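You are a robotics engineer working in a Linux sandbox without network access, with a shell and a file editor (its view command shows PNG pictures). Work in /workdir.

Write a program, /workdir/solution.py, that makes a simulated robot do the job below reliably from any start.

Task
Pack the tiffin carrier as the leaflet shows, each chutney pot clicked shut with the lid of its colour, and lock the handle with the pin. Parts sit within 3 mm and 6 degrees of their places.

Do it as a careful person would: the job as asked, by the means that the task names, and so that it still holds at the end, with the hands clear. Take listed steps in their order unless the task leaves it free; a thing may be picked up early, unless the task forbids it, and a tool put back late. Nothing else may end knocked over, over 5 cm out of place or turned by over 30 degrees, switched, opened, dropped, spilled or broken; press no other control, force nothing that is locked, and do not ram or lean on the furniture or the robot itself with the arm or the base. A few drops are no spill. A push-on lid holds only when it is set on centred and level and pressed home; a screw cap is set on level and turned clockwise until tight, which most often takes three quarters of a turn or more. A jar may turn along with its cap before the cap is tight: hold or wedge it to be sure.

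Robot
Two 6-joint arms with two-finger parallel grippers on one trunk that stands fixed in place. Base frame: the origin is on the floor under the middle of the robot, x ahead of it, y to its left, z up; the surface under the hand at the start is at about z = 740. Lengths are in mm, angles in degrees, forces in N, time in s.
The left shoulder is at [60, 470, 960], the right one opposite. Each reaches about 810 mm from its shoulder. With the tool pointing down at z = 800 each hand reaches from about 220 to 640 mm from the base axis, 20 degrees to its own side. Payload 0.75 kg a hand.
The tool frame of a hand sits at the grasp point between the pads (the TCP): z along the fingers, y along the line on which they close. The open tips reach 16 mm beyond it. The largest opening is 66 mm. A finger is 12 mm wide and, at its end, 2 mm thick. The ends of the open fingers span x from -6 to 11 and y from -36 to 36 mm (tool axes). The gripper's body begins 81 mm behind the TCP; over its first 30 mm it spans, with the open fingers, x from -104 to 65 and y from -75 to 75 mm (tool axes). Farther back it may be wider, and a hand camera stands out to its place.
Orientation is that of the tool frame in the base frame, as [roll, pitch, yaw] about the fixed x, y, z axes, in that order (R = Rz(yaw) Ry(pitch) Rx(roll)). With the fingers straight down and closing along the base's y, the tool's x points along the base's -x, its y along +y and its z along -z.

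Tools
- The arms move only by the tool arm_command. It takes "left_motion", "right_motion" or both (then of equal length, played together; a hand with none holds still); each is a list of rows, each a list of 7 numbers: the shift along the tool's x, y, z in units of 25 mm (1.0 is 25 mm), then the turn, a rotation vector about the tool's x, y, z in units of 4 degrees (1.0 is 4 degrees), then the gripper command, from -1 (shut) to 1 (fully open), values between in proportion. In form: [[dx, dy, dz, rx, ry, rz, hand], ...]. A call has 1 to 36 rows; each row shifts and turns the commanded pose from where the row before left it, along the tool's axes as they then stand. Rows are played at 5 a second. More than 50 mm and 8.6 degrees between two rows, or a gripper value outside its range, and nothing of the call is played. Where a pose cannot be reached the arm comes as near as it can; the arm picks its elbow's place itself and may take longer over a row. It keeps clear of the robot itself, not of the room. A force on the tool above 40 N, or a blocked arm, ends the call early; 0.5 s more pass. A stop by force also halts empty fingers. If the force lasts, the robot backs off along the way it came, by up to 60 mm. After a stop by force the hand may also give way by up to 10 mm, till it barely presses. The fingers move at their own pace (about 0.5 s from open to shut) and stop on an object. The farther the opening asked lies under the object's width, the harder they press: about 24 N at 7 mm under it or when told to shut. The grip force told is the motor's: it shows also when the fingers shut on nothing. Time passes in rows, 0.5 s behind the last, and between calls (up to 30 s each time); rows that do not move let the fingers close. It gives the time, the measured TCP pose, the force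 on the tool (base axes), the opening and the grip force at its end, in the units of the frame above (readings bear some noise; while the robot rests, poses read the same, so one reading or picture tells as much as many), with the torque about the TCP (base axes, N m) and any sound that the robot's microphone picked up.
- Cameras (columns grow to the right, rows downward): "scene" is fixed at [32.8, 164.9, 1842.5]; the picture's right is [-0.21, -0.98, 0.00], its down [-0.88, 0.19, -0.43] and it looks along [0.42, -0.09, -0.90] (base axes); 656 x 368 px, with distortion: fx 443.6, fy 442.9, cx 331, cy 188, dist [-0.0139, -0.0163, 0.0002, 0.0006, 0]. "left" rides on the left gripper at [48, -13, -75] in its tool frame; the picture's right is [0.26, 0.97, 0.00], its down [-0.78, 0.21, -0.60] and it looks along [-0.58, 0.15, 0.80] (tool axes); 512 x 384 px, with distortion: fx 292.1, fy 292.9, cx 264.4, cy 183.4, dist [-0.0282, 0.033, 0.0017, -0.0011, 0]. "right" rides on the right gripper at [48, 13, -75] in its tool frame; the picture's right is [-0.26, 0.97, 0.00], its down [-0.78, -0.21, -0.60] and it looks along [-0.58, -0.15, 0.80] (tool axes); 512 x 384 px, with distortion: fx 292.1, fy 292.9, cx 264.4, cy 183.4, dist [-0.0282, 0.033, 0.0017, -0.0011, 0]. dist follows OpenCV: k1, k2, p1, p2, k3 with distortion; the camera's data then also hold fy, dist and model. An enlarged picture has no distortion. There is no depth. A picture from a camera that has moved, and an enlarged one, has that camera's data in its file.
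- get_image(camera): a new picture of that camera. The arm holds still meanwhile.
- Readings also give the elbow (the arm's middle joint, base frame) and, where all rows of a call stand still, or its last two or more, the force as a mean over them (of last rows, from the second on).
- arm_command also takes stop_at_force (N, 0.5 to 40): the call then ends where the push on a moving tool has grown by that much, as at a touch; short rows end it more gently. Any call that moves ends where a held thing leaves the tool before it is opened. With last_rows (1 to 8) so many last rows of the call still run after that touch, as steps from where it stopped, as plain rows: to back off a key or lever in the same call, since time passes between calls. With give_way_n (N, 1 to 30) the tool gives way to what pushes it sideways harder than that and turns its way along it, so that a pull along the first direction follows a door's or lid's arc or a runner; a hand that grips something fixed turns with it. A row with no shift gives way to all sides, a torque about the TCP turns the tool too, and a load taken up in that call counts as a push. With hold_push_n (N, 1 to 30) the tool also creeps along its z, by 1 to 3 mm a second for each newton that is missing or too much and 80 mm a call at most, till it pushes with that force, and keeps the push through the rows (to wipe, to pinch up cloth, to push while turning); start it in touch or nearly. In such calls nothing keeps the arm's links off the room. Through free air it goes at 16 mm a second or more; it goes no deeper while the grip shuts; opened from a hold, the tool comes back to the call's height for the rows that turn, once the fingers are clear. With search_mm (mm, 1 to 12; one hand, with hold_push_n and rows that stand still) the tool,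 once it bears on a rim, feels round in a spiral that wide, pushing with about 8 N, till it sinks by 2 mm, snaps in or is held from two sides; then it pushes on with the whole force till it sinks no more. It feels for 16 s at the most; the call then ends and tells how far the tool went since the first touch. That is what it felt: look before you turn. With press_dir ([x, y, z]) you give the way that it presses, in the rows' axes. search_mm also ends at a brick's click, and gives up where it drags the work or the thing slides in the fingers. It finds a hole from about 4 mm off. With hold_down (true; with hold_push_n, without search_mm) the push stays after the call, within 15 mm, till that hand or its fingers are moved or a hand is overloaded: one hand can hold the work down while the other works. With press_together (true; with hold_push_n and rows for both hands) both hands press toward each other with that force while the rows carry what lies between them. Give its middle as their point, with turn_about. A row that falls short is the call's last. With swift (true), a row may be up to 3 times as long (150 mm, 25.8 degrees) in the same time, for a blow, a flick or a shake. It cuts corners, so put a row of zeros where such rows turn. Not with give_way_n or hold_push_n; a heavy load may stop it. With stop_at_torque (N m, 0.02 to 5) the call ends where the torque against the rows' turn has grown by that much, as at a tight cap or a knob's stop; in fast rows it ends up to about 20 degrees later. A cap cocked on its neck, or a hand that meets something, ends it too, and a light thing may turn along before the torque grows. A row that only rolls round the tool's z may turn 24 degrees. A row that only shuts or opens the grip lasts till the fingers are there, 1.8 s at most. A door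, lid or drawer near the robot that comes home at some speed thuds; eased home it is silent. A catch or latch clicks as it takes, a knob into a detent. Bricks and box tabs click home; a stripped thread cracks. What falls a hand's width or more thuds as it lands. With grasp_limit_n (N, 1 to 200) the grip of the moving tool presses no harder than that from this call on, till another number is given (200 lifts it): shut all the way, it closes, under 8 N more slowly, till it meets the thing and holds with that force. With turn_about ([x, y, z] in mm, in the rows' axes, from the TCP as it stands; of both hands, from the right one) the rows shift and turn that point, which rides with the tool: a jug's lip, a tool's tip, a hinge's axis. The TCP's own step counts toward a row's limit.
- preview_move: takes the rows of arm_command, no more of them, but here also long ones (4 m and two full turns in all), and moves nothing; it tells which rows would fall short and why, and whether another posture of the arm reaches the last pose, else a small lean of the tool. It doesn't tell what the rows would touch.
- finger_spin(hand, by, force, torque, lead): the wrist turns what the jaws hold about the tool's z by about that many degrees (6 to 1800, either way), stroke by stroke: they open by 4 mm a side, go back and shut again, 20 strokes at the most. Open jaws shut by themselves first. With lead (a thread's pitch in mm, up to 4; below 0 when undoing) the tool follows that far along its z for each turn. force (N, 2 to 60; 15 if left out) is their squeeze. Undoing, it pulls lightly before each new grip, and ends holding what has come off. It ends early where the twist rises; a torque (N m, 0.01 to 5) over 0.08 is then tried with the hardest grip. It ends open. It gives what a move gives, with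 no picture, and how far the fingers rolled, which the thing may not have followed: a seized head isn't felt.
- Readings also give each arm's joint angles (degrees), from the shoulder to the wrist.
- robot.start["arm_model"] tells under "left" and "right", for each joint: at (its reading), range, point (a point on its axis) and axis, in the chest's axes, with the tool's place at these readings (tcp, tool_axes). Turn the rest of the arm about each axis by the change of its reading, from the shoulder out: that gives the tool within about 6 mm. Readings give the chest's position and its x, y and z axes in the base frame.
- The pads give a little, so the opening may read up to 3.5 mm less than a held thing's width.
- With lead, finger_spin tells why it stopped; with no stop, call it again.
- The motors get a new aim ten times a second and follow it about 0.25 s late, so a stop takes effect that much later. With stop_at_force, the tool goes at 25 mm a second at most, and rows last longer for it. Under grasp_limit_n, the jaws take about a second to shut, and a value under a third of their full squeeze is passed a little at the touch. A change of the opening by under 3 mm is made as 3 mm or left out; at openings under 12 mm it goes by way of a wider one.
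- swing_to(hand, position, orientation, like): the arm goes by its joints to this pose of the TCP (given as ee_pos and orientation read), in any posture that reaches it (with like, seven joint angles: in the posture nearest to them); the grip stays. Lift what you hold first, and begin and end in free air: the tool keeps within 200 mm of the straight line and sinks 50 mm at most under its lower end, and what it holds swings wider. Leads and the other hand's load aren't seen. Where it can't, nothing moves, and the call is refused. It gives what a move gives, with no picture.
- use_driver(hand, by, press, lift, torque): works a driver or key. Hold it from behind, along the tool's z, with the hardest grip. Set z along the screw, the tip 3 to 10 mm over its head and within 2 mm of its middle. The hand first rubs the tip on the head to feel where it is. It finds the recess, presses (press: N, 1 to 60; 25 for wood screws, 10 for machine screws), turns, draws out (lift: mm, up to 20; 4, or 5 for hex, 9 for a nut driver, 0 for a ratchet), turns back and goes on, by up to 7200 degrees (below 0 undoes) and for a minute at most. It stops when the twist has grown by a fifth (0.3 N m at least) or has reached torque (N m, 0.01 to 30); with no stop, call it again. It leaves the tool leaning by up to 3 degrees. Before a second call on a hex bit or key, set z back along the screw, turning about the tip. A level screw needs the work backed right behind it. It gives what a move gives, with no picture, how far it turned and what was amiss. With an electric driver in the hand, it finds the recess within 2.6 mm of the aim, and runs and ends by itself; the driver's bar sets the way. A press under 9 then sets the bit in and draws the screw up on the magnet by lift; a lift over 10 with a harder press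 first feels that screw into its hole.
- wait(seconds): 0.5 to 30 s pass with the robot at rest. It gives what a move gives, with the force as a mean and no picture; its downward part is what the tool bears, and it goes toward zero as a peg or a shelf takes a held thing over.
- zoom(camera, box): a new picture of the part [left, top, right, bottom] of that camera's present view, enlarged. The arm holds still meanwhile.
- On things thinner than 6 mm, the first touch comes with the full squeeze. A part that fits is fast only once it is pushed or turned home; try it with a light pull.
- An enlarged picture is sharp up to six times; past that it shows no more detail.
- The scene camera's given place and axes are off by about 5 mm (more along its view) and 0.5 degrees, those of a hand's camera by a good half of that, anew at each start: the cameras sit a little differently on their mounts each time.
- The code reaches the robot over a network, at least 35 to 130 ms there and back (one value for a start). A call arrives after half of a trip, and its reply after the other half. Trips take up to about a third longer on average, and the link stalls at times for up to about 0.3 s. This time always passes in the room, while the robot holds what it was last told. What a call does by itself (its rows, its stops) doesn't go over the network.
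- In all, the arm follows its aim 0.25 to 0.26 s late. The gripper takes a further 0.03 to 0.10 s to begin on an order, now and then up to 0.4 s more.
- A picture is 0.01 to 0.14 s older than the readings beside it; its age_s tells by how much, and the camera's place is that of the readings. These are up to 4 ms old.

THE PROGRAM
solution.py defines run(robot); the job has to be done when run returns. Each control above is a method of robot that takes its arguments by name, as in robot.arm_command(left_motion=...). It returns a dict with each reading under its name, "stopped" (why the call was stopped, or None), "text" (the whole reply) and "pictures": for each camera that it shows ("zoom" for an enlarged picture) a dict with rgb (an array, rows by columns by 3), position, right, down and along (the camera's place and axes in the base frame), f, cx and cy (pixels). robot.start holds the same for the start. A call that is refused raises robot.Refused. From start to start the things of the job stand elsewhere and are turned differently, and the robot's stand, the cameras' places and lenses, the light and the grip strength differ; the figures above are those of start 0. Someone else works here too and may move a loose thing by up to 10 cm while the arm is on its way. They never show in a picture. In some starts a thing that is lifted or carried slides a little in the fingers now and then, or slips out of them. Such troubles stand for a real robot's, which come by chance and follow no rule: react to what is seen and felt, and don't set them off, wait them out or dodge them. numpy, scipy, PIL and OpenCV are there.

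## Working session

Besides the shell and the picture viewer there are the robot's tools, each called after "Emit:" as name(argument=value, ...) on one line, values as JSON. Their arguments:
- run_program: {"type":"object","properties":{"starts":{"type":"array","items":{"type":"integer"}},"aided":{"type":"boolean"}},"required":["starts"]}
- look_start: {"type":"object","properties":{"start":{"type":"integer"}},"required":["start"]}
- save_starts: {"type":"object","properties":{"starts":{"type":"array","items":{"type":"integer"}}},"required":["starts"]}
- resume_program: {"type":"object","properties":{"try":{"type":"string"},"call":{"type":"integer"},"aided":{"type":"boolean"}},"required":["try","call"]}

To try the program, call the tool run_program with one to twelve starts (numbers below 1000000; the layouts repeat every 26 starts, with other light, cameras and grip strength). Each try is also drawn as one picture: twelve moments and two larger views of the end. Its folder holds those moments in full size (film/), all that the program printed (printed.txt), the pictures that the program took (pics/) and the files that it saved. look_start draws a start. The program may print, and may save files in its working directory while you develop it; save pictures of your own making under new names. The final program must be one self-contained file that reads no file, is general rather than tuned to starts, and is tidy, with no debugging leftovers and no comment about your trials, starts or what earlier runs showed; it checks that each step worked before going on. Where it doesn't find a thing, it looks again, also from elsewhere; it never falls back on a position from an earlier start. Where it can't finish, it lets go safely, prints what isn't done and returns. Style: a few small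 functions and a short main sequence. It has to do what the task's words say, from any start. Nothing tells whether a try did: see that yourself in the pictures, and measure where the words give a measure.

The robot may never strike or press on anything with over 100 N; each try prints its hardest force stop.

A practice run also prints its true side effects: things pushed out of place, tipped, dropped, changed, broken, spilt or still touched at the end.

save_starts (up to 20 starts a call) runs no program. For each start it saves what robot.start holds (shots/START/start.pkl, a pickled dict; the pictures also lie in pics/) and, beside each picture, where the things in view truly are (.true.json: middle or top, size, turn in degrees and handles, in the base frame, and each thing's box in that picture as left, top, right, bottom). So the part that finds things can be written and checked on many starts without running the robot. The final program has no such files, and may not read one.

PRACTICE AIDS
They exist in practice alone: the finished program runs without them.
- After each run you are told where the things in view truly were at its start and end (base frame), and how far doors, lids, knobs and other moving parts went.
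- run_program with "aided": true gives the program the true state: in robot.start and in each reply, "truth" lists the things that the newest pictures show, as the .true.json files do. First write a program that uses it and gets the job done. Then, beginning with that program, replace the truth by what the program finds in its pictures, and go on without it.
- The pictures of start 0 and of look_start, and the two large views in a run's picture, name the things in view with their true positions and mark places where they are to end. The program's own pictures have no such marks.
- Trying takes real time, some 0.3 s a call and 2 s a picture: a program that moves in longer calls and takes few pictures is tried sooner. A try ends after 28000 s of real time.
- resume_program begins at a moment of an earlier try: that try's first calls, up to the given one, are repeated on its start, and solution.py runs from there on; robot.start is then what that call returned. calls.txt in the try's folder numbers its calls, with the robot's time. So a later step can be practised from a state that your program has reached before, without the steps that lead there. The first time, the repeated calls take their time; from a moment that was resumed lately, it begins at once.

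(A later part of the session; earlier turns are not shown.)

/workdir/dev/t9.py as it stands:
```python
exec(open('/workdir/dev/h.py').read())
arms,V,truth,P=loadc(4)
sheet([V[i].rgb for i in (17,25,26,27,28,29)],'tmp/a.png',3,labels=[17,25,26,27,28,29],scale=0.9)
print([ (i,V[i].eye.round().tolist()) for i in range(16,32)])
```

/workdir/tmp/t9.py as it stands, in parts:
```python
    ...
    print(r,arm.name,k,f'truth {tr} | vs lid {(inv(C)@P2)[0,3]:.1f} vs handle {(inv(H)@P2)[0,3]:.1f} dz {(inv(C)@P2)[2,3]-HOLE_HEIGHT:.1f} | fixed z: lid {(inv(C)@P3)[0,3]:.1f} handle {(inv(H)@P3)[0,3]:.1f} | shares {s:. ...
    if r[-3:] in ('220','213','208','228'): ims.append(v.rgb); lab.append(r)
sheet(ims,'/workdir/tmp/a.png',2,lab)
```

Emit:
run_program(starts=[224,226,230,231,232,233,234,236,240,246])

```text
start 224: the program ran to its end; ended at 3065 s after 926 calls; force stops 0; side effects: none; picture: runs/044_start224/film.png
truly, at the start (base frame, mm): tiffin carrier middle [503.0, 233.0, 827.0], turned -85.0 degrees; ribbed tin middle [362.0, 415.0, 764.0], turned -96.0 degrees; three well tin middle [412.0, 593.0, 764.0], turned -95.0 degrees; quartered tin middle [621.0, 620.0, 764.0], turned -162.0 degrees; cheela roll middle [313.0, -116.0, 761.0], turned 160.0 degrees; cheela roll middle [416.0, -53.0, 761.0], turned -72.0 degrees; cheela roll middle [528.0, 93.0, 753.0], turned -89.0 degrees; laddoo middle [327.0, -176.0, 764.0], turned -87.0 degrees; laddoo middle [342.0, 86.0, 756.0], turned -83.0 degrees; laddoo middle [496.0, -167.0, 764.0], turned -87.0 degrees; laddoo middle [499.0, -82.0, 764.0], turned -87.0 degrees; green chutney pot middle [695.0, -109.0, 753.0], turned -11.0 degrees; red chutney pot middle [419.0, 24.0, 753.0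], turned -160.0 degrees; green chutney pot middle [342.0, 27.0, 753.0], turned -115.0 degrees; tiffin lid middle [518.0, 402.0, 749.0], turned -90.0 degrees; carrying handle middle [337.0, 213.0, 786.0], turned -90.0 degrees
truly, at the end (base frame, mm): tiffin carrier middle [479.0, 219.0, 827.0], turned -81.0 degrees; ribbed tin middle [478.0, 220.0, 770.0], turned 99.0 degrees; three well tin middle [478.0, 220.0, 812.0], turned 99.0 degrees; quartered tin middle [478.0, 219.0, 854.0], turned 99.0 degrees; cheela roll middle [448.0, 216.0, 763.0], turned -81.0 degrees; tiffin lid middle [479.0, 218.0, 881.0], turned -111.0 degrees; carrying handle middle [479.0, 220.0, 917.0], turned -82.0 degrees; tiffin pin middle [481.0, 208.0, 898.0], turned -172.0 degrees; green pot lid middle [472.0, 258.0, 817.0], turned -111.0 degrees; bow handle middle [368.0, -565.0, 804.0], turned -90.0 degrees; holed deck middle [322.0, -565.0, 762.0], turned -90.0 degrees; deck rest middle [340.0, -565.0, 752.0], turned -90.0 degrees; purple kulfi mould middle [370.0, -365.0, 782.0], turned -90.0 degrees; green kulfi mould middle [370.0, -290.0, 782.0], turned -90.0 degrees; kulfi rack base middle [475.0, -565.0, 753.0], turned -90.0 degrees; orange kulfi mould middle [465.0, -365.0, 782.0], turned -90.0 degrees
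the pin missed a hole
The carrier is packed and its handle is locked.

start 226: the program ran to its end; ended at 3457 s after 1029 calls; force stops 0; side effects: none; picture: runs/044_start226/film.png
truly, at the start (base frame, mm): tiffin carrier middle [496.0, 191.0, 827.0], turned -84.0 degrees; ribbed tin middle [360.0, 360.0, 764.0], turned -90.0 degrees; three well tin middle [384.0, 569.0, 764.0], turned 92.0 degrees; quartered tin middle [653.0, 526.0, 764.0], turned -91.0 degrees; cheela roll middle [306.0, -164.0, 761.0], turned -94.0 degrees; cheela roll middle [561.0, 46.0, 753.0], turned -90.0 degrees; cheela roll middle [676.0, -102.0, 753.0], turned 61.0 degrees; laddoo middle [337.0, -232.0, 764.0], turned -87.0 degrees; laddoo middle [412.0, -228.0, 764.0], turned -87.0 degrees; laddoo middle [506.0, -224.0, 764.0], turned -87.0 degrees; laddoo middle [667.0, -203.0, 756.0], turned 89.0 degrees; green chutney pot middle [445.0, -5.0, 753.0], turned -25.0 degrees; red chutney pot middle [330.0, -37.0, 753.0], turned -53.0 degrees; green chutney pot middle [323.0, 26.0, 753.0], turned -52.0 degrees; tiffin lid middle [522.0, 350.0, 749.0], turned -89.0 degrees; carrying handle middle [342.0, 158.0, 786.0], turned -92.0 degrees
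truly, at the end (base frame, mm): tiffin carrier middle [496.0, 189.0, 827.0], turned -83.0 degrees; ribbed tin middle [495.0, 190.0, 770.0], turned -83.0 degrees; three well tin middle [496.0, 190.0, 812.0], turned -83.0 degrees; quartered tin middle [496.0, 190.0, 854.0], turned -83.0 degrees; green chutney pot middle [491.0, 229.0, 805.0], turned 123.0 degrees; tiffin lid middle [497.0, 190.0, 881.0], turned -53.0 degrees; carrying handle middle [496.0, 189.0, 917.0], turned -82.0 degrees; tiffin pin middle [498.0, 178.0, 898.0], turned -172.0 degrees; green pot lid middle [491.0, 229.0, 817.0], turned 40.0 degrees; red pot lid middle [495.0, 191.0, 817.0], turned 40.0 degrees; bow handle middle [368.0, -615.0, 804.0], turned -90.0 degrees; holed deck middle [322.0, -615.0, 762.0], turned -90.0 degrees; purple kulfi mould middle [370.0, -415.0, 782.0], turned -90.0 degrees; deck rest middle [340.0, -615.0, 752.0], turned -90.0 degrees; green kulfi mould middle [370.0, -340.0, 782.0], turned -90.0 degrees; orange kulfi mould middle [465.0, -415.0, 782.0], turned -90.0 degrees
The carrier is packed and its handle is locked.

start 230: the program ran to its end; ended at 3180 s after 983 calls; force stops 0; side effects: none; picture: runs/044_start230/film.png
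truly, at the start (base frame, mm): tiffin carrier middle [551.0, 236.0, 827.0], turned -99.0 degrees; ribbed tin middle [385.0, 413.0, 764.0], turned -87.0 degrees; three well tin middle [413.0, 606.0, 764.0], turned -85.0 degrees; quartered tin middle [576.0, 574.0, 764.0], turned -102.0 degrees; cheela roll middle [394.0, -228.0, 753.0], turned -158.0 degrees; cheela roll middle [387.0, -50.0, 761.0], turned 83.0 degrees; cheela roll middle [651.0, -232.0, 753.0], turned -159.0 degrees; laddoo middle [334.0, 20.0, 756.0], turned -75.0 degrees; laddoo middle [462.0, -166.0, 764.0], turned -90.0 degrees; laddoo middle [557.0, -166.0, 764.0], turned -90.0 degrees; laddoo middle [658.0, -40.0, 756.0], turned 137.0 degrees; green chutney pot middle [463.0, 49.0, 753.0], turned -79.0 degrees; red chutney pot middle [474.0, 120.0, 753.0], turned -96.0 degrees; green chutney pot middle [405.0, 64.0, 753.0], turned 143.0 degrees; tiffin lid middle [550.0, 406.0, 749.0], turned -93.0 degrees; carrying handle middle [396.0, 195.0, 786.0], turned -90.0 degrees
truly, at the end (base frame, mm): tiffin carrier middle [529.0, 214.0, 827.0], turned -96.0 degrees; ribbed tin middle [528.0, 213.0, 770.0], turned -96.0 degrees; three well tin middle [528.0, 213.0, 812.0], turned -96.0 degrees; quartered tin middle [529.0, 213.0, 854.0], turned -95.0 degrees; cheela roll middle [496.0, 217.0, 763.0], turned -95.0 degrees; green chutney pot middle [532.0, 252.0, 805.0], turned 48.0 degrees; red chutney pot middle [528.0, 213.0, 805.0], turned -60.0 degrees; green chutney pot middle [524.0, 175.0, 805.0], turned 97.0 degrees; tiffin lid middle [529.0, 213.0, 881.0], turned -49.0 degrees; carrying handle middle [528.0, 215.0, 917.0], turned -96.0 degrees; tiffin pin middle [529.0, 203.0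, 898.0], turned 174.0 degrees; red pot lid middle [528.0, 213.0, 818.0], turned 48.0 degrees; bow handle middle [418.0, -565.0, 804.0], turned -90.0 degrees; holed deck middle [372.0, -565.0, 762.0], turned -90.0 degrees; deck rest middle [390.0, -565.0, 752.0], turned -90.0 degrees; purple kulfi mould middle [420.0, -365.0, 782.0], turned -90.0 degrees
the three-well tin is not where it was
The carrier is packed and its handle is locked.

start 231: the program ran to its end; ended at 3124 s after 949 calls; force stops 0; side effects: none; picture: runs/044_start231/film.png
truly, at the start (base frame, mm): tiffin carrier middle [482.0, 145.0, 827.0], turned -90.0 degrees; ribbed tin middle [338.0, 345.0, 764.0], turned -90.0 degrees; three well tin middle [377.0, 535.0, 764.0], turned 94.0 degrees; quartered tin middle [651.0, 480.0, 764.0], turned -12.0 degrees; cheela roll middle [705.0, -213.0, 753.0], turned 97.0 degrees; cheela roll middle [404.0, -151.0, 761.0], turned 23.0 degrees; cheela roll middle [498.0, -89.0, 757.0], turned 110.0 degrees; laddoo middle [589.0, -265.0, 756.0], turned 22.0 degrees; laddoo middle [302.0, -336.0, 756.0], turned 124.0 degrees; laddoo middle [620.0, -145.0, 756.0], turned -123.0 degrees; laddoo middle [497.0, 29.0, 756.0], turned -70.0 degrees; green chutney pot middle [402.0, -57.0, 753.0], turned 7.0 degrees; red chutney pot middle [333.0, -53.0, 753.0], turned -5.0 degrees; green chutney pot middle [429.0, 36.0, 753.0], turned -91.0 degrees; tiffin lid middle [514.0, 312.0, 749.0], turned -95.0 degrees; carrying handle middle [360.0, 109.0, 786.0], turned -90.0 degrees
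truly, at the end (base frame, mm): tiffin carrier middle [481.0, 145.0, 827.0], turned -90.0 degrees; ribbed tin middle [482.0, 145.0, 770.0], turned -89.0 degrees; three well tin middle [481.0, 146.0, 812.0], turned -91.0 degrees; quartered tin middle [482.0, 146.0, 854.0], turned -90.0 degrees; cheela roll middle [451.0, 144.0, 763.0], turned 90.0 degrees; laddoo middle [506.0, 120.0, 850.0], turned -172.0 degrees; green chutney pot middle [481.0, 184.0, 805.0], turned 157.0 degrees; red chutney pot middle [481.0, 145.0, 805.0], turned -5.0 degrees; green chutney pot middle [480.0, 108.0, 805.0], turned 178.0 degrees; tiffin lid middle [482.0, 147.0, 881.0], turned -34.0 degrees; carrying handle middle [481.0, 145.0, 917.0], turned -91.0 degrees; tiffin pin middle [481.0, 134.0, 898.0], turned 180.0 degrees; green pot lid middle [480.0, 108.0, 817.0], turned 4.0 degrees; red pot lid middle [481.0, 145.0, 817.0], turned 148.0 degrees; green pot lid middle [481.0, 184.0, 817.0], turned -63.0 degrees; bow handle middle [368.0, -665.0, 804.0], turned -90.0 degrees
The carrier is packed and its handle is locked.

start 232: the program ran to its end; ended at 4506 s after 1614 calls; force stops 0; side effects: none; picture: runs/044_start232/film.png
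truly, at the start (base frame, mm): tiffin carrier middle [482.0, 239.0, 827.0], turned -92.0 degrees; ribbed tin middle [331.0, 420.0, 764.0], turned -91.0 degrees; three well tin middle [372.0, 601.0, 764.0], turned -172.0 degrees; quartered tin middle [631.0, 589.0, 764.0], turned 151.0 degrees; cheela roll middle [288.0, -236.0, 753.0], turned -148.0 degrees; cheela roll middle [454.0, -134.0, 761.0], turned -4.0 degrees; cheela roll middle [508.0, -219.0, 757.0], turned 52.0 degrees; laddoo middle [335.0, -160.0, 764.0], turned -90.0 degrees; laddoo middle [676.0, -181.0, 756.0], turned -19.0 degrees; laddoo middle [670.0, -70.0, 756.0], turned 148.0 degrees; laddoo middle [607.0, -20.0, 756.0], turned -142.0 degrees; green chutney pot middle [608.0, -83.0, 753.0], turned -173.0 degrees; red chutney pot middle [424.0, 40.0, 753.0], turned 100.0 degrees; green chutney pot middle [356.0, 43.0, 753.0], turned 84.0 degrees; tiffin lid middle [483.0, 401.0, 749.0], turned -89.0 degrees; carrying handle middle [357.0, 205.0, 786.0], turned -92.0 degrees
truly, at the end (base frame, mm): tiffin carrier middle [481.0, 234.0, 827.0], turned -89.0 degrees; ribbed tin middle [480.0, 234.0, 770.0], turned 91.0 degrees; three well tin middle [480.0, 235.0, 812.0], turned 92.0 degrees; quartered tin middle [481.0, 235.0, 854.0], turned 91.0 degrees; cheela roll middle [449.0, 234.0, 763.0], turned -89.0 degrees; red chutney pot middle [480.0, 235.0, 805.0], turned 81.0 degrees; green chutney pot middle [481.0, 196.0, 805.0], turned 64.0 degrees; tiffin lid middle [480.0, 235.0, 881.0], turned -110.0 degrees; carrying handle middle [480.0, 235.0, 917.0], turned -89.0 degrees; tiffin pin middle [513.0, 224.0, 884.0], turned 2.0 degrees; red pot lid middle [480.0, 235.0, 817.0],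 turned 127.0 degrees; green pot lid middle [479.0, 273.0, 817.0], turned -30.0 degrees; bow handle middle [368.0, -565.0, 804.0], turned -90.0 degrees; holed deck middle [322.0, -565.0, 762.0], turned -90.0 degrees; deck rest middle [340.0, -565.0, 752.0], turned -90.0 degrees; purple kulfi mould middle [370.0, -365.0, 782.0], turned -90.0 degrees
the three-well tin is not where it was
something is in the way at the laddoo
the left arm stopped: stopped in row 17 (left hand): the held thing left the tool; the commanded pose is now the measured one
something is in the way at the pin
the pin is not to be seen in its place
the pin is not in sight
the pin is not in sight
no grip reaches the pin
the pin is not in sight
the pin is not in sight
the pin is not in sight
Stopped: the pin could not be packed. Not packed: pin

start 233: the program ran to its end; ended at 3287 s after 1045 calls; force stops 0; side effects: none; picture: runs/044_start233/film.png
truly, at the start (base frame, mm): tiffin carrier middle [489.0, 180.0, 827.0], turned -86.0 degrees; ribbed tin middle [358.0, 363.0, 764.0], turned -95.0 degrees; three well tin middle [362.0, 570.0, 764.0], turned -109.0 degrees; quartered tin middle [568.0, 550.0, 764.0], turned 148.0 degrees; cheela roll middle [355.0, -99.0, 761.0], turned 153.0 degrees; cheela roll middle [274.0, -204.0, 753.0], turned -88.0 degrees; cheela roll middle [513.0, -125.0, 761.0], turned -52.0 degrees; laddoo middle [417.0, -27.0, 756.0], turned 100.0 degrees; laddoo middle [339.0, -12.0, 756.0], turned 79.0 degrees; laddoo middle [505.0, -210.0, 764.0], turned -90.0 degrees; laddoo middle [636.0, -235.0, 756.0], turned 61.0 degrees; green chutney pot middle [631.0, -97.0, 753.0], turned 77.0 degrees; red chutney pot middle [391.0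, 40.0, 753.0], turned -87.0 degrees; green chutney pot middle [279.0, -19.0, 753.0], turned -137.0 degrees; tiffin lid middle [513.0, 363.0, 749.0], turned -82.0 degrees; carrying handle middle [345.0, 158.0, 786.0], turned -91.0 degrees
truly, at the end (base frame, mm): tiffin carrier middle [490.0, 179.0, 827.0], turned -86.0 degrees; ribbed tin middle [490.0, 180.0, 770.0], turned -86.0 degrees; three well tin middle [490.0, 180.0, 812.0], turned 95.0 degrees; quartered tin middle [490.0, 179.0, 854.0], turned 95.0 degrees; laddoo middle [518.0, 156.0, 850.0], turned 105.0 degrees; red chutney pot middle [489.0, 180.0, 805.0], turned -70.0 degrees; tiffin lid middle [490.0, 179.0, 881.0], turned -48.0 degrees; carrying handle middle [490.0, 180.0, 917.0], turned -86.0 degrees; tiffin pin middle [491.0, 167.0, 898.0], turned -176.0 degrees; red pot lid middle [489.0, 180.0, 818.0], turned 156.0 degrees; bow handle middle [368.0, -615.0, 804.0], turned -90.0 degrees; holed deck middle [322.0, -615.0, 762.0], turned -90.0 degrees; purple kulfi mould middle [370.0, -415.0, 782.0], turned -90.0 degrees; deck rest middle [340.0, -615.0, 752.0], turned -90.0 degrees; green kulfi mould middle [370.0, -340.0, 782.0], turned -90.0 degrees; orange kulfi mould middle [465.0, -415.0, 782.0], turned -90.0 degrees
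the green pot is not where it was
the laddoo is not where it was
the laddoo is not where it was
The carrier is packed and its handle is locked.

start 234: the program ran to its end; ended at 3709 s after 1123 calls; force stops 0; side effects: none; picture: runs/044_start234/film.png
truly, at the start (base frame, mm): tiffin carrier middle [545.0, 80.0, 827.0], turned -90.0 degrees; ribbed tin middle [397.0, 255.0, 764.0], turned 171.0 degrees; three well tin middle [407.0, 454.0, 764.0], turned -120.0 degrees; quartered tin middle [625.0, 411.0, 764.0], turned -175.0 degrees; cheela roll middle [713.0, -301.0, 753.0], turned -41.0 degrees; cheela roll middle [521.0, -383.0, 753.0], turned 14.0 degrees; cheela roll middle [503.0, -182.0, 761.0], turned -91.0 degrees; laddoo middle [385.0, -310.0, 764.0], turned -90.0 degrees; laddoo middle [330.0, -128.0, 756.0], turned -4.0 degrees; laddoo middle [555.0, -310.0, 764.0], turned -90.0 degrees; laddoo middle [562.0, -226.0, 764.0], turned -90.0 degrees; green chutney pot middle [493.0, -45.0, 753.0], turned 96.0 degrees; red chutney pot middle [408.0, -68.0, 753.0], turned 149.0 degrees; green chutney pot middle [317.0, -278.0, 753.0], turned 2.0 degrees; tiffin lid middle [562.0, 246.0, 749.0], turned -87.0 degrees; carrying handle middle [410.0, 59.0, 786.0], turned -90.0 degrees
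truly, at the end (base frame, mm): tiffin carrier middle [524.0, 94.0, 827.0], turned -91.0 degrees; ribbed tin middle [525.0, 95.0, 770.0], turned -90.0 degrees; three well tin middle [525.0, 94.0, 812.0], turned 89.0 degrees; quartered tin middle [525.0, 94.0, 854.0], turned -91.0 degrees; cheela roll middle [493.0, 94.0, 763.0], turned -91.0 degrees; laddoo middle [549.0, 68.0, 850.0], turned 27.0 degrees; red chutney pot middle [525.0, 94.0, 805.0], turned 129.0 degrees; tiffin lid middle [524.0, 94.0, 881.0], turned -78.0 degrees; carrying handle middle [524.0, 95.0, 917.0], turned -91.0 degrees; tiffin pin middle [525.0, 82.0, 898.0], turned 179.0 degrees; green pot lid middle [525.0, 56.0, 817.0], turned -17.0 degrees; purple kulfi mould middle [420.0, -515.0, 782.0], turned -90.0 degrees; green kulfi mould middle [420.0, -440.0, 782.0], turned -90.0 degrees; bow handle middle [418.0, -715.0, 804.0], turned -90.0 degrees; holed deck middle [372.0, -715.0, 762.0], turned -90.0 degrees; orange kulfi mould middle [515.0, -515.0, 782.0], turned -90.0 degrees
the cheela roll cannot be set down as it is held
the cheela roll cannot be set down as it is held
The carrier is packed and its handle is locked.

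start 236: the program ran to its end; ended at 3618 s after 1100 calls; force stops 0; side effects: none; picture: runs/044_start236/film.png
truly, at the start (base frame, mm): tiffin carrier middle [487.0, 76.0, 827.0], turned -93.0 degrees; ribbed tin middle [360.0, 260.0, 764.0], turned -90.0 degrees; three well tin middle [376.0, 463.0, 764.0], turned -88.0 degrees; quartered tin middle [555.0, 456.0, 764.0], turned -172.0 degrees; cheela roll middle [274.0, -194.0, 753.0], turned -97.0 degrees; cheela roll middle [400.0, -271.0, 761.0], turned -94.0 degrees; cheela roll middle [426.0, -362.0, 758.0], turned -52.0 degrees; laddoo middle [335.0, -310.0, 764.0], turned -90.0 degrees; laddoo middle [684.0, -336.0, 756.0], turned -80.0 degrees; laddoo middle [505.0, -310.0, 764.0], turned -90.0 degrees; laddoo middle [547.0, -123.0, 756.0], turned -140.0 degrees; green chutney pot middle [372.0, -76.0, 753.0], turned 161.0 degrees; red chutney pot middle [550.0, -40.0, 753.0], turned -104.0 degrees; green chutney pot middle [305.0, -64.0, 753.0], turned -65.0 degrees; tiffin lid middle [516.0, 273.0, 749.0], turned -94.0 degrees; carrying handle middle [350.0, 63.0, 786.0], turned -97.0 degrees
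truly, at the end (base frame, mm): tiffin carrier middle [488.0, 70.0, 827.0], turned -92.0 degrees; ribbed tin middle [488.0, 71.0, 770.0], turned -92.0 degrees; three well tin middle [488.0, 71.0, 812.0], turned 89.0 degrees; quartered tin middle [488.0, 71.0, 854.0], turned 88.0 degrees; green chutney pot middle [489.0, 110.0, 805.0], turned -59.0 degrees; tiffin lid middle [489.0, 72.0, 881.0], turned 44.0 degrees; carrying handle middle [488.0, 71.0, 917.0], turned -92.0 degrees; tiffin pin middle [488.0, 60.0, 898.0], turned 178.0 degrees; red pot lid middle [488.0, 72.0, 817.0], turned -108.0 degrees; green pot lid middle [487.0, 33.0, 817.0], turned -71.0 degrees; purple kulfi mould middle [370.0, -515.0, 782.0], turned -90.0 degrees; green kulfi mould middle [370.0, -440.0, 782.0], turned -90.0 degrees; bow handle middle [368.0, -715.0, 804.0], turned -90.0 degrees; orange kulfi mould middle [465.0, -515.0, 782.0], turned -90.0 degrees; holed deck middle [322.0, -715.0, 762.0], turned -90.0 degrees; steamer plate middle [378.0, 663.0, 751.0], turned -90.0 degrees
The carrier is packed and its handle is locked.

start 240: the program ran to its end; ended at 3281 s after 1029 calls; force stops 0; side effects: none; picture: runs/044_start240/film.png
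truly, at the start (base frame, mm): tiffin carrier middle [482.0, 139.0, 827.0], turned -90.0 degrees; ribbed tin middle [345.0, 326.0, 764.0], turned -54.0 degrees; three well tin middle [370.0, 518.0, 764.0], turned -88.0 degrees; quartered tin middle [693.0, 412.0, 764.0], turned -7.0 degrees; cheela roll middle [320.0, -330.0, 753.0], turned -10.0 degrees; cheela roll middle [421.0, -164.0, 761.0], turned -38.0 degrees; cheela roll middle [505.0, -181.0, 761.0], turned -7.0 degrees; laddoo middle [326.0, -255.0, 764.0], turned -91.0 degrees; laddoo middle [430.0, -332.0, 756.0], turned -67.0 degrees; laddoo middle [445.0, -66.0, 756.0], turned 78.0 degrees; laddoo middle [610.0, -211.0, 756.0], turned -93.0 degrees; green chutney pot middle [330.0, -60.0, 753.0], turned -80.0 degrees; red chutney pot middle [388.0, -38.0, 753.0], turned -78.0 degrees; green chutney pot middle [458.0, 13.0, 753.0], turned 84.0 degrees; tiffin lid middle [518.0, 302.0, 749.0], turned -90.0 degrees; carrying handle middle [360.0, 109.0, 786.0], turned -90.0 degrees
truly, at the end (base frame, mm): tiffin carrier middle [481.0, 137.0, 827.0], turned -91.0 degrees; ribbed tin middle [481.0, 138.0, 770.0], turned -90.0 degrees; three well tin middle [480.0, 139.0, 812.0], turned 89.0 degrees; quartered tin middle [481.0, 138.0, 854.0], turned -91.0 degrees; cheela roll middle [449.0, 139.0, 763.0], turned 89.0 degrees; cheela roll middle [512.0, 139.0, 763.0], turned -90.0 degrees; laddoo middle [508.0, 112.0, 850.0], turned 78.0 degrees; green chutney pot middle [480.0, 177.0, 805.0], turned 119.0 degrees; red chutney pot middle [480.0, 139.0, 805.0], turned -89.0 degrees; green chutney pot middle [479.0, 100.0, 805.0], turned -15.0 degrees; tiffin lid middle [482.0, 138.0, 881.0], turned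 -40.0 degrees; carrying handle middle [481.0, 138.0, 917.0], turned -91.0 degrees; tiffin pin middle [481.0, 129.0, 898.0], turned 180.0 degrees; green pot lid middle [480.0, 177.0, 817.0], turned -124.0 degrees; bow handle middle [368.0, -665.0, 804.0], turned -90.0 degrees; purple kulfi mould middle [370.0, -465.0, 782.0], turned -90.0 degrees
the green pot is not where it was
The carrier is packed and its handle is locked.

start 246: the program ran to its end; ended at 3731 s after 1134 calls; force stops 0; side effects: none; picture: runs/044_start246/film.png
truly, at the start (base frame, mm): tiffin carrier middle [539.0, 135.0, 827.0], turned -85.0 degrees; ribbed tin middle [414.0, 309.0, 764.0], turned -87.0 degrees; three well tin middle [389.0, 516.0, 764.0], turned -94.0 degrees; quartered tin middle [700.0, 499.0, 764.0], turned 80.0 degrees; cheela roll middle [431.0, -166.0, 761.0], turned 122.0 degrees; cheela roll middle [501.0, 13.0, 753.0], turned 13.0 degrees; cheela roll middle [544.0, -146.0, 761.0], turned -40.0 degrees; laddoo middle [385.0, -260.0, 764.0], turned -90.0 degrees; laddoo middle [672.0, -320.0, 756.0], turned -147.0 degrees; laddoo middle [728.0, -212.0, 756.0], turned -110.0 degrees; laddoo middle [644.0, -199.0, 756.0], turned 121.0 degrees; green chutney pot middle [472.0, -334.0, 753.0], turned 68.0 degrees; red chutney pot middle [444.0, -42.0, 753.0], turned 1.0 degrees; green chutney pot middle [350.0, -60.0, 753.0], turned -156.0 degrees; tiffin lid middle [569.0, 325.0, 749.0], turned -88.0 degrees; carrying handle middle [410.0, 109.0, 786.0], turned -90.0 degrees
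truly, at the end (base frame, mm): tiffin carrier middle [539.0, 132.0, 827.0], turned -85.0 degrees; ribbed tin middle [538.0, 133.0, 770.0], turned -85.0 degrees; three well tin middle [538.0, 133.0, 812.0], turned 95.0 degrees; quartered tin middle [539.0, 133.0, 854.0], turned 95.0 degrees; cheela roll middle [569.0, 136.0, 763.0], turned -86.0 degrees; cheela roll middle [507.0, 130.0, 763.0], turned -86.0 degrees; green chutney pot middle [541.0, 95.0, 805.0], turned 178.0 degrees; tiffin lid middle [540.0, 133.0, 881.0], turned -114.0 degrees; carrying handle middle [538.0, 133.0, 917.0], turned -85.0 degrees; tiffin pin middle [540.0, 121.0, 898.0], turned -176.0 degrees; green pot lid middle [534.0, 172.0, 818.0], turned 129.0 degrees; green pot lid middle [541.0, 95.0, 817.0], turned -38.0 degrees; bow handle middle [418.0, -665.0, 804.0], turned -90.0 degrees; purple kulfi mould middle [420.0, -465.0, 782.0], turned -90.0 degrees; holed deck middle [372.0, -665.0, 762.0], turned -90.0 degrees; green kulfi mould middle [420.0, -390.0, 782.0], turned -90.0 degrees
The carrier is packed and its handle is locked.
```

```bash
cd /workdir && cmp solution.py bak/final_f.py && sed -e "s/^TR={.*/TR={'044_start240':(481,137,-91,3),'044_start236':(488,70,-92,1),'044_start231':(481,145,-90,0),'044_start234':(524,94,-91,-1)}/" -e "/^'04[01]_start/d" -e "s/('220','213','208','228')/('240','236','231','234')/" tmp/t9.py > tmp/t13.py && timeout 280 python3 tmp/t13.py; tail -32 runs/044_start240/calls.txt | cut -c1-60
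```

```text
044_start240 right 1028 truth 3 | vs lid 2.1 vs handle 1.5 dz -0.8 | fixed z: lid 2.1 handle 1.4 | shares 0.65 0.73 0.91
044_start236 right 1099 truth 1 | vs lid -0.2 vs handle -1.0 dz -1.6 | fixed z: lid -0.2 handle -1.0 | shares 0.73 0.78 1.00
044_start231 right 948 truth 0 | vs lid -0.9 vs handle -0.7 dz -1.2 | fixed z: lid -0.8 handle -0.7 | shares 0.66 0.79 1.00
044_start234 right 1121 truth -1 | vs lid -0.5 vs handle -0.1 dz -0.7 | fixed z: lid -0.5 handle -0.1 | shares 0.76 0.67 1.00
998 3127.1 s arm_command
999 3132.1 s arm_command
1000 3137.1 s arm_command
1001 3143.3 s arm_command
1002 3148.9 s arm_command
1003 3154.3 s arm_command
1004 3159.9 s arm_command
1005 3165.7 s arm_command
1006 3171.5 s arm_command
1007 3177.3 s arm_command
1008 3183.2 s arm_command
1009 3189.1 s arm_command
1010 3194.8 s arm_command
1011 3200.7 s arm_command
1012 3206.5 s arm_command
1013 3211.5 s arm_command
1014 3217.3 s arm_command
1015 3222.9 s arm_command
1016 3228.3 s arm_command
1017 3234.0 s arm_command
1018 3239.6 s arm_command
1019 3245.2 s arm_command
1020 3250.2 s arm_command
1021 3255.2 s arm_command
1022 3260.2 s arm_command
1023 3261.4 s arm_command
1024 3263.4 s arm_command
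1025 3265.0 s arm_command
1026 3272.4 s arm_command
1027 3274.0 s arm_command
1028 3274.2 s zoom
1029 3280.7 s arm_command
```

View /workdir/runs/044_start240/film.png

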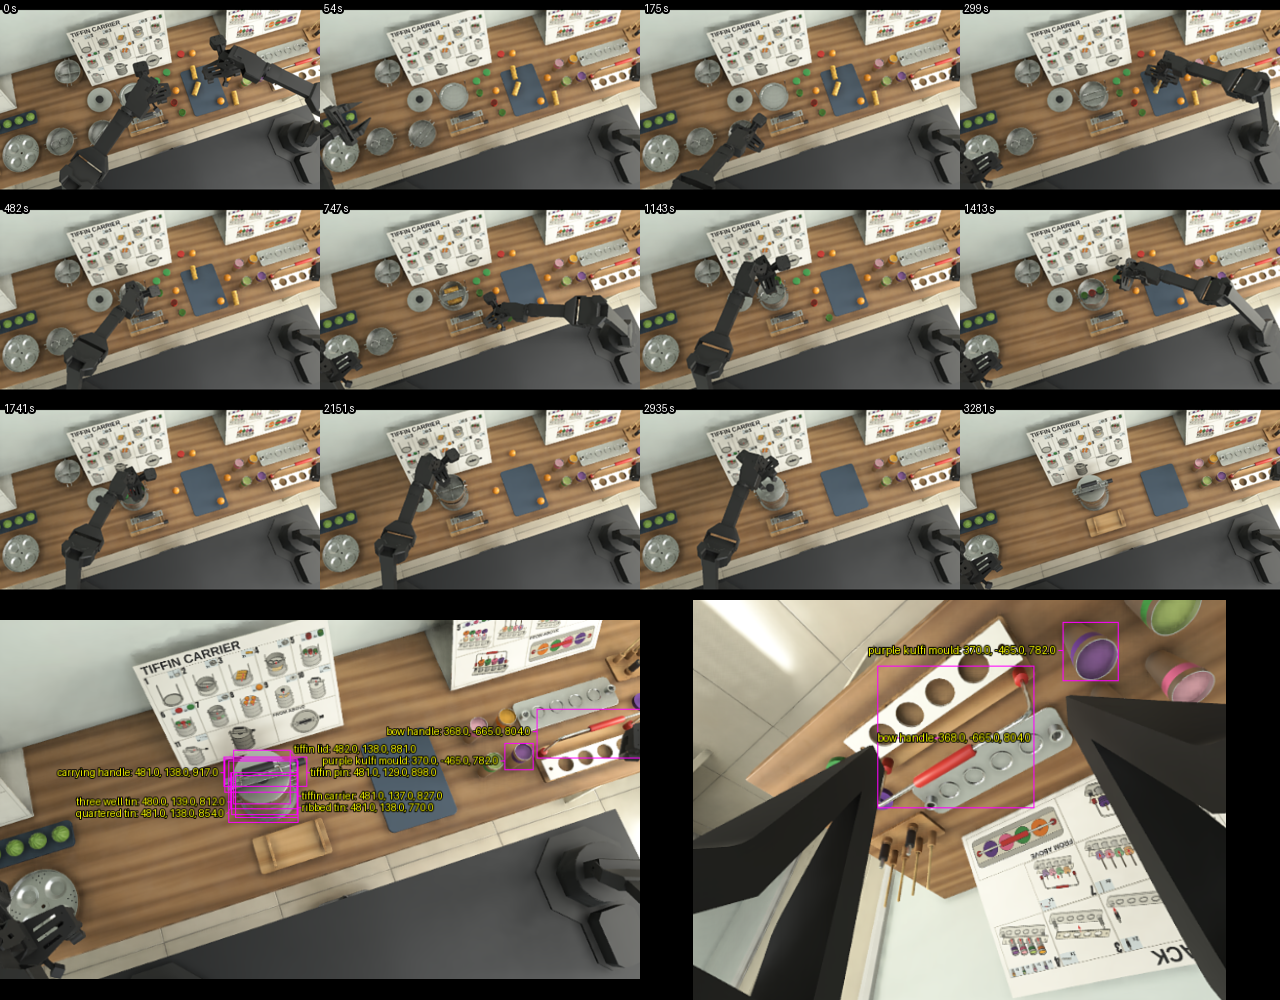

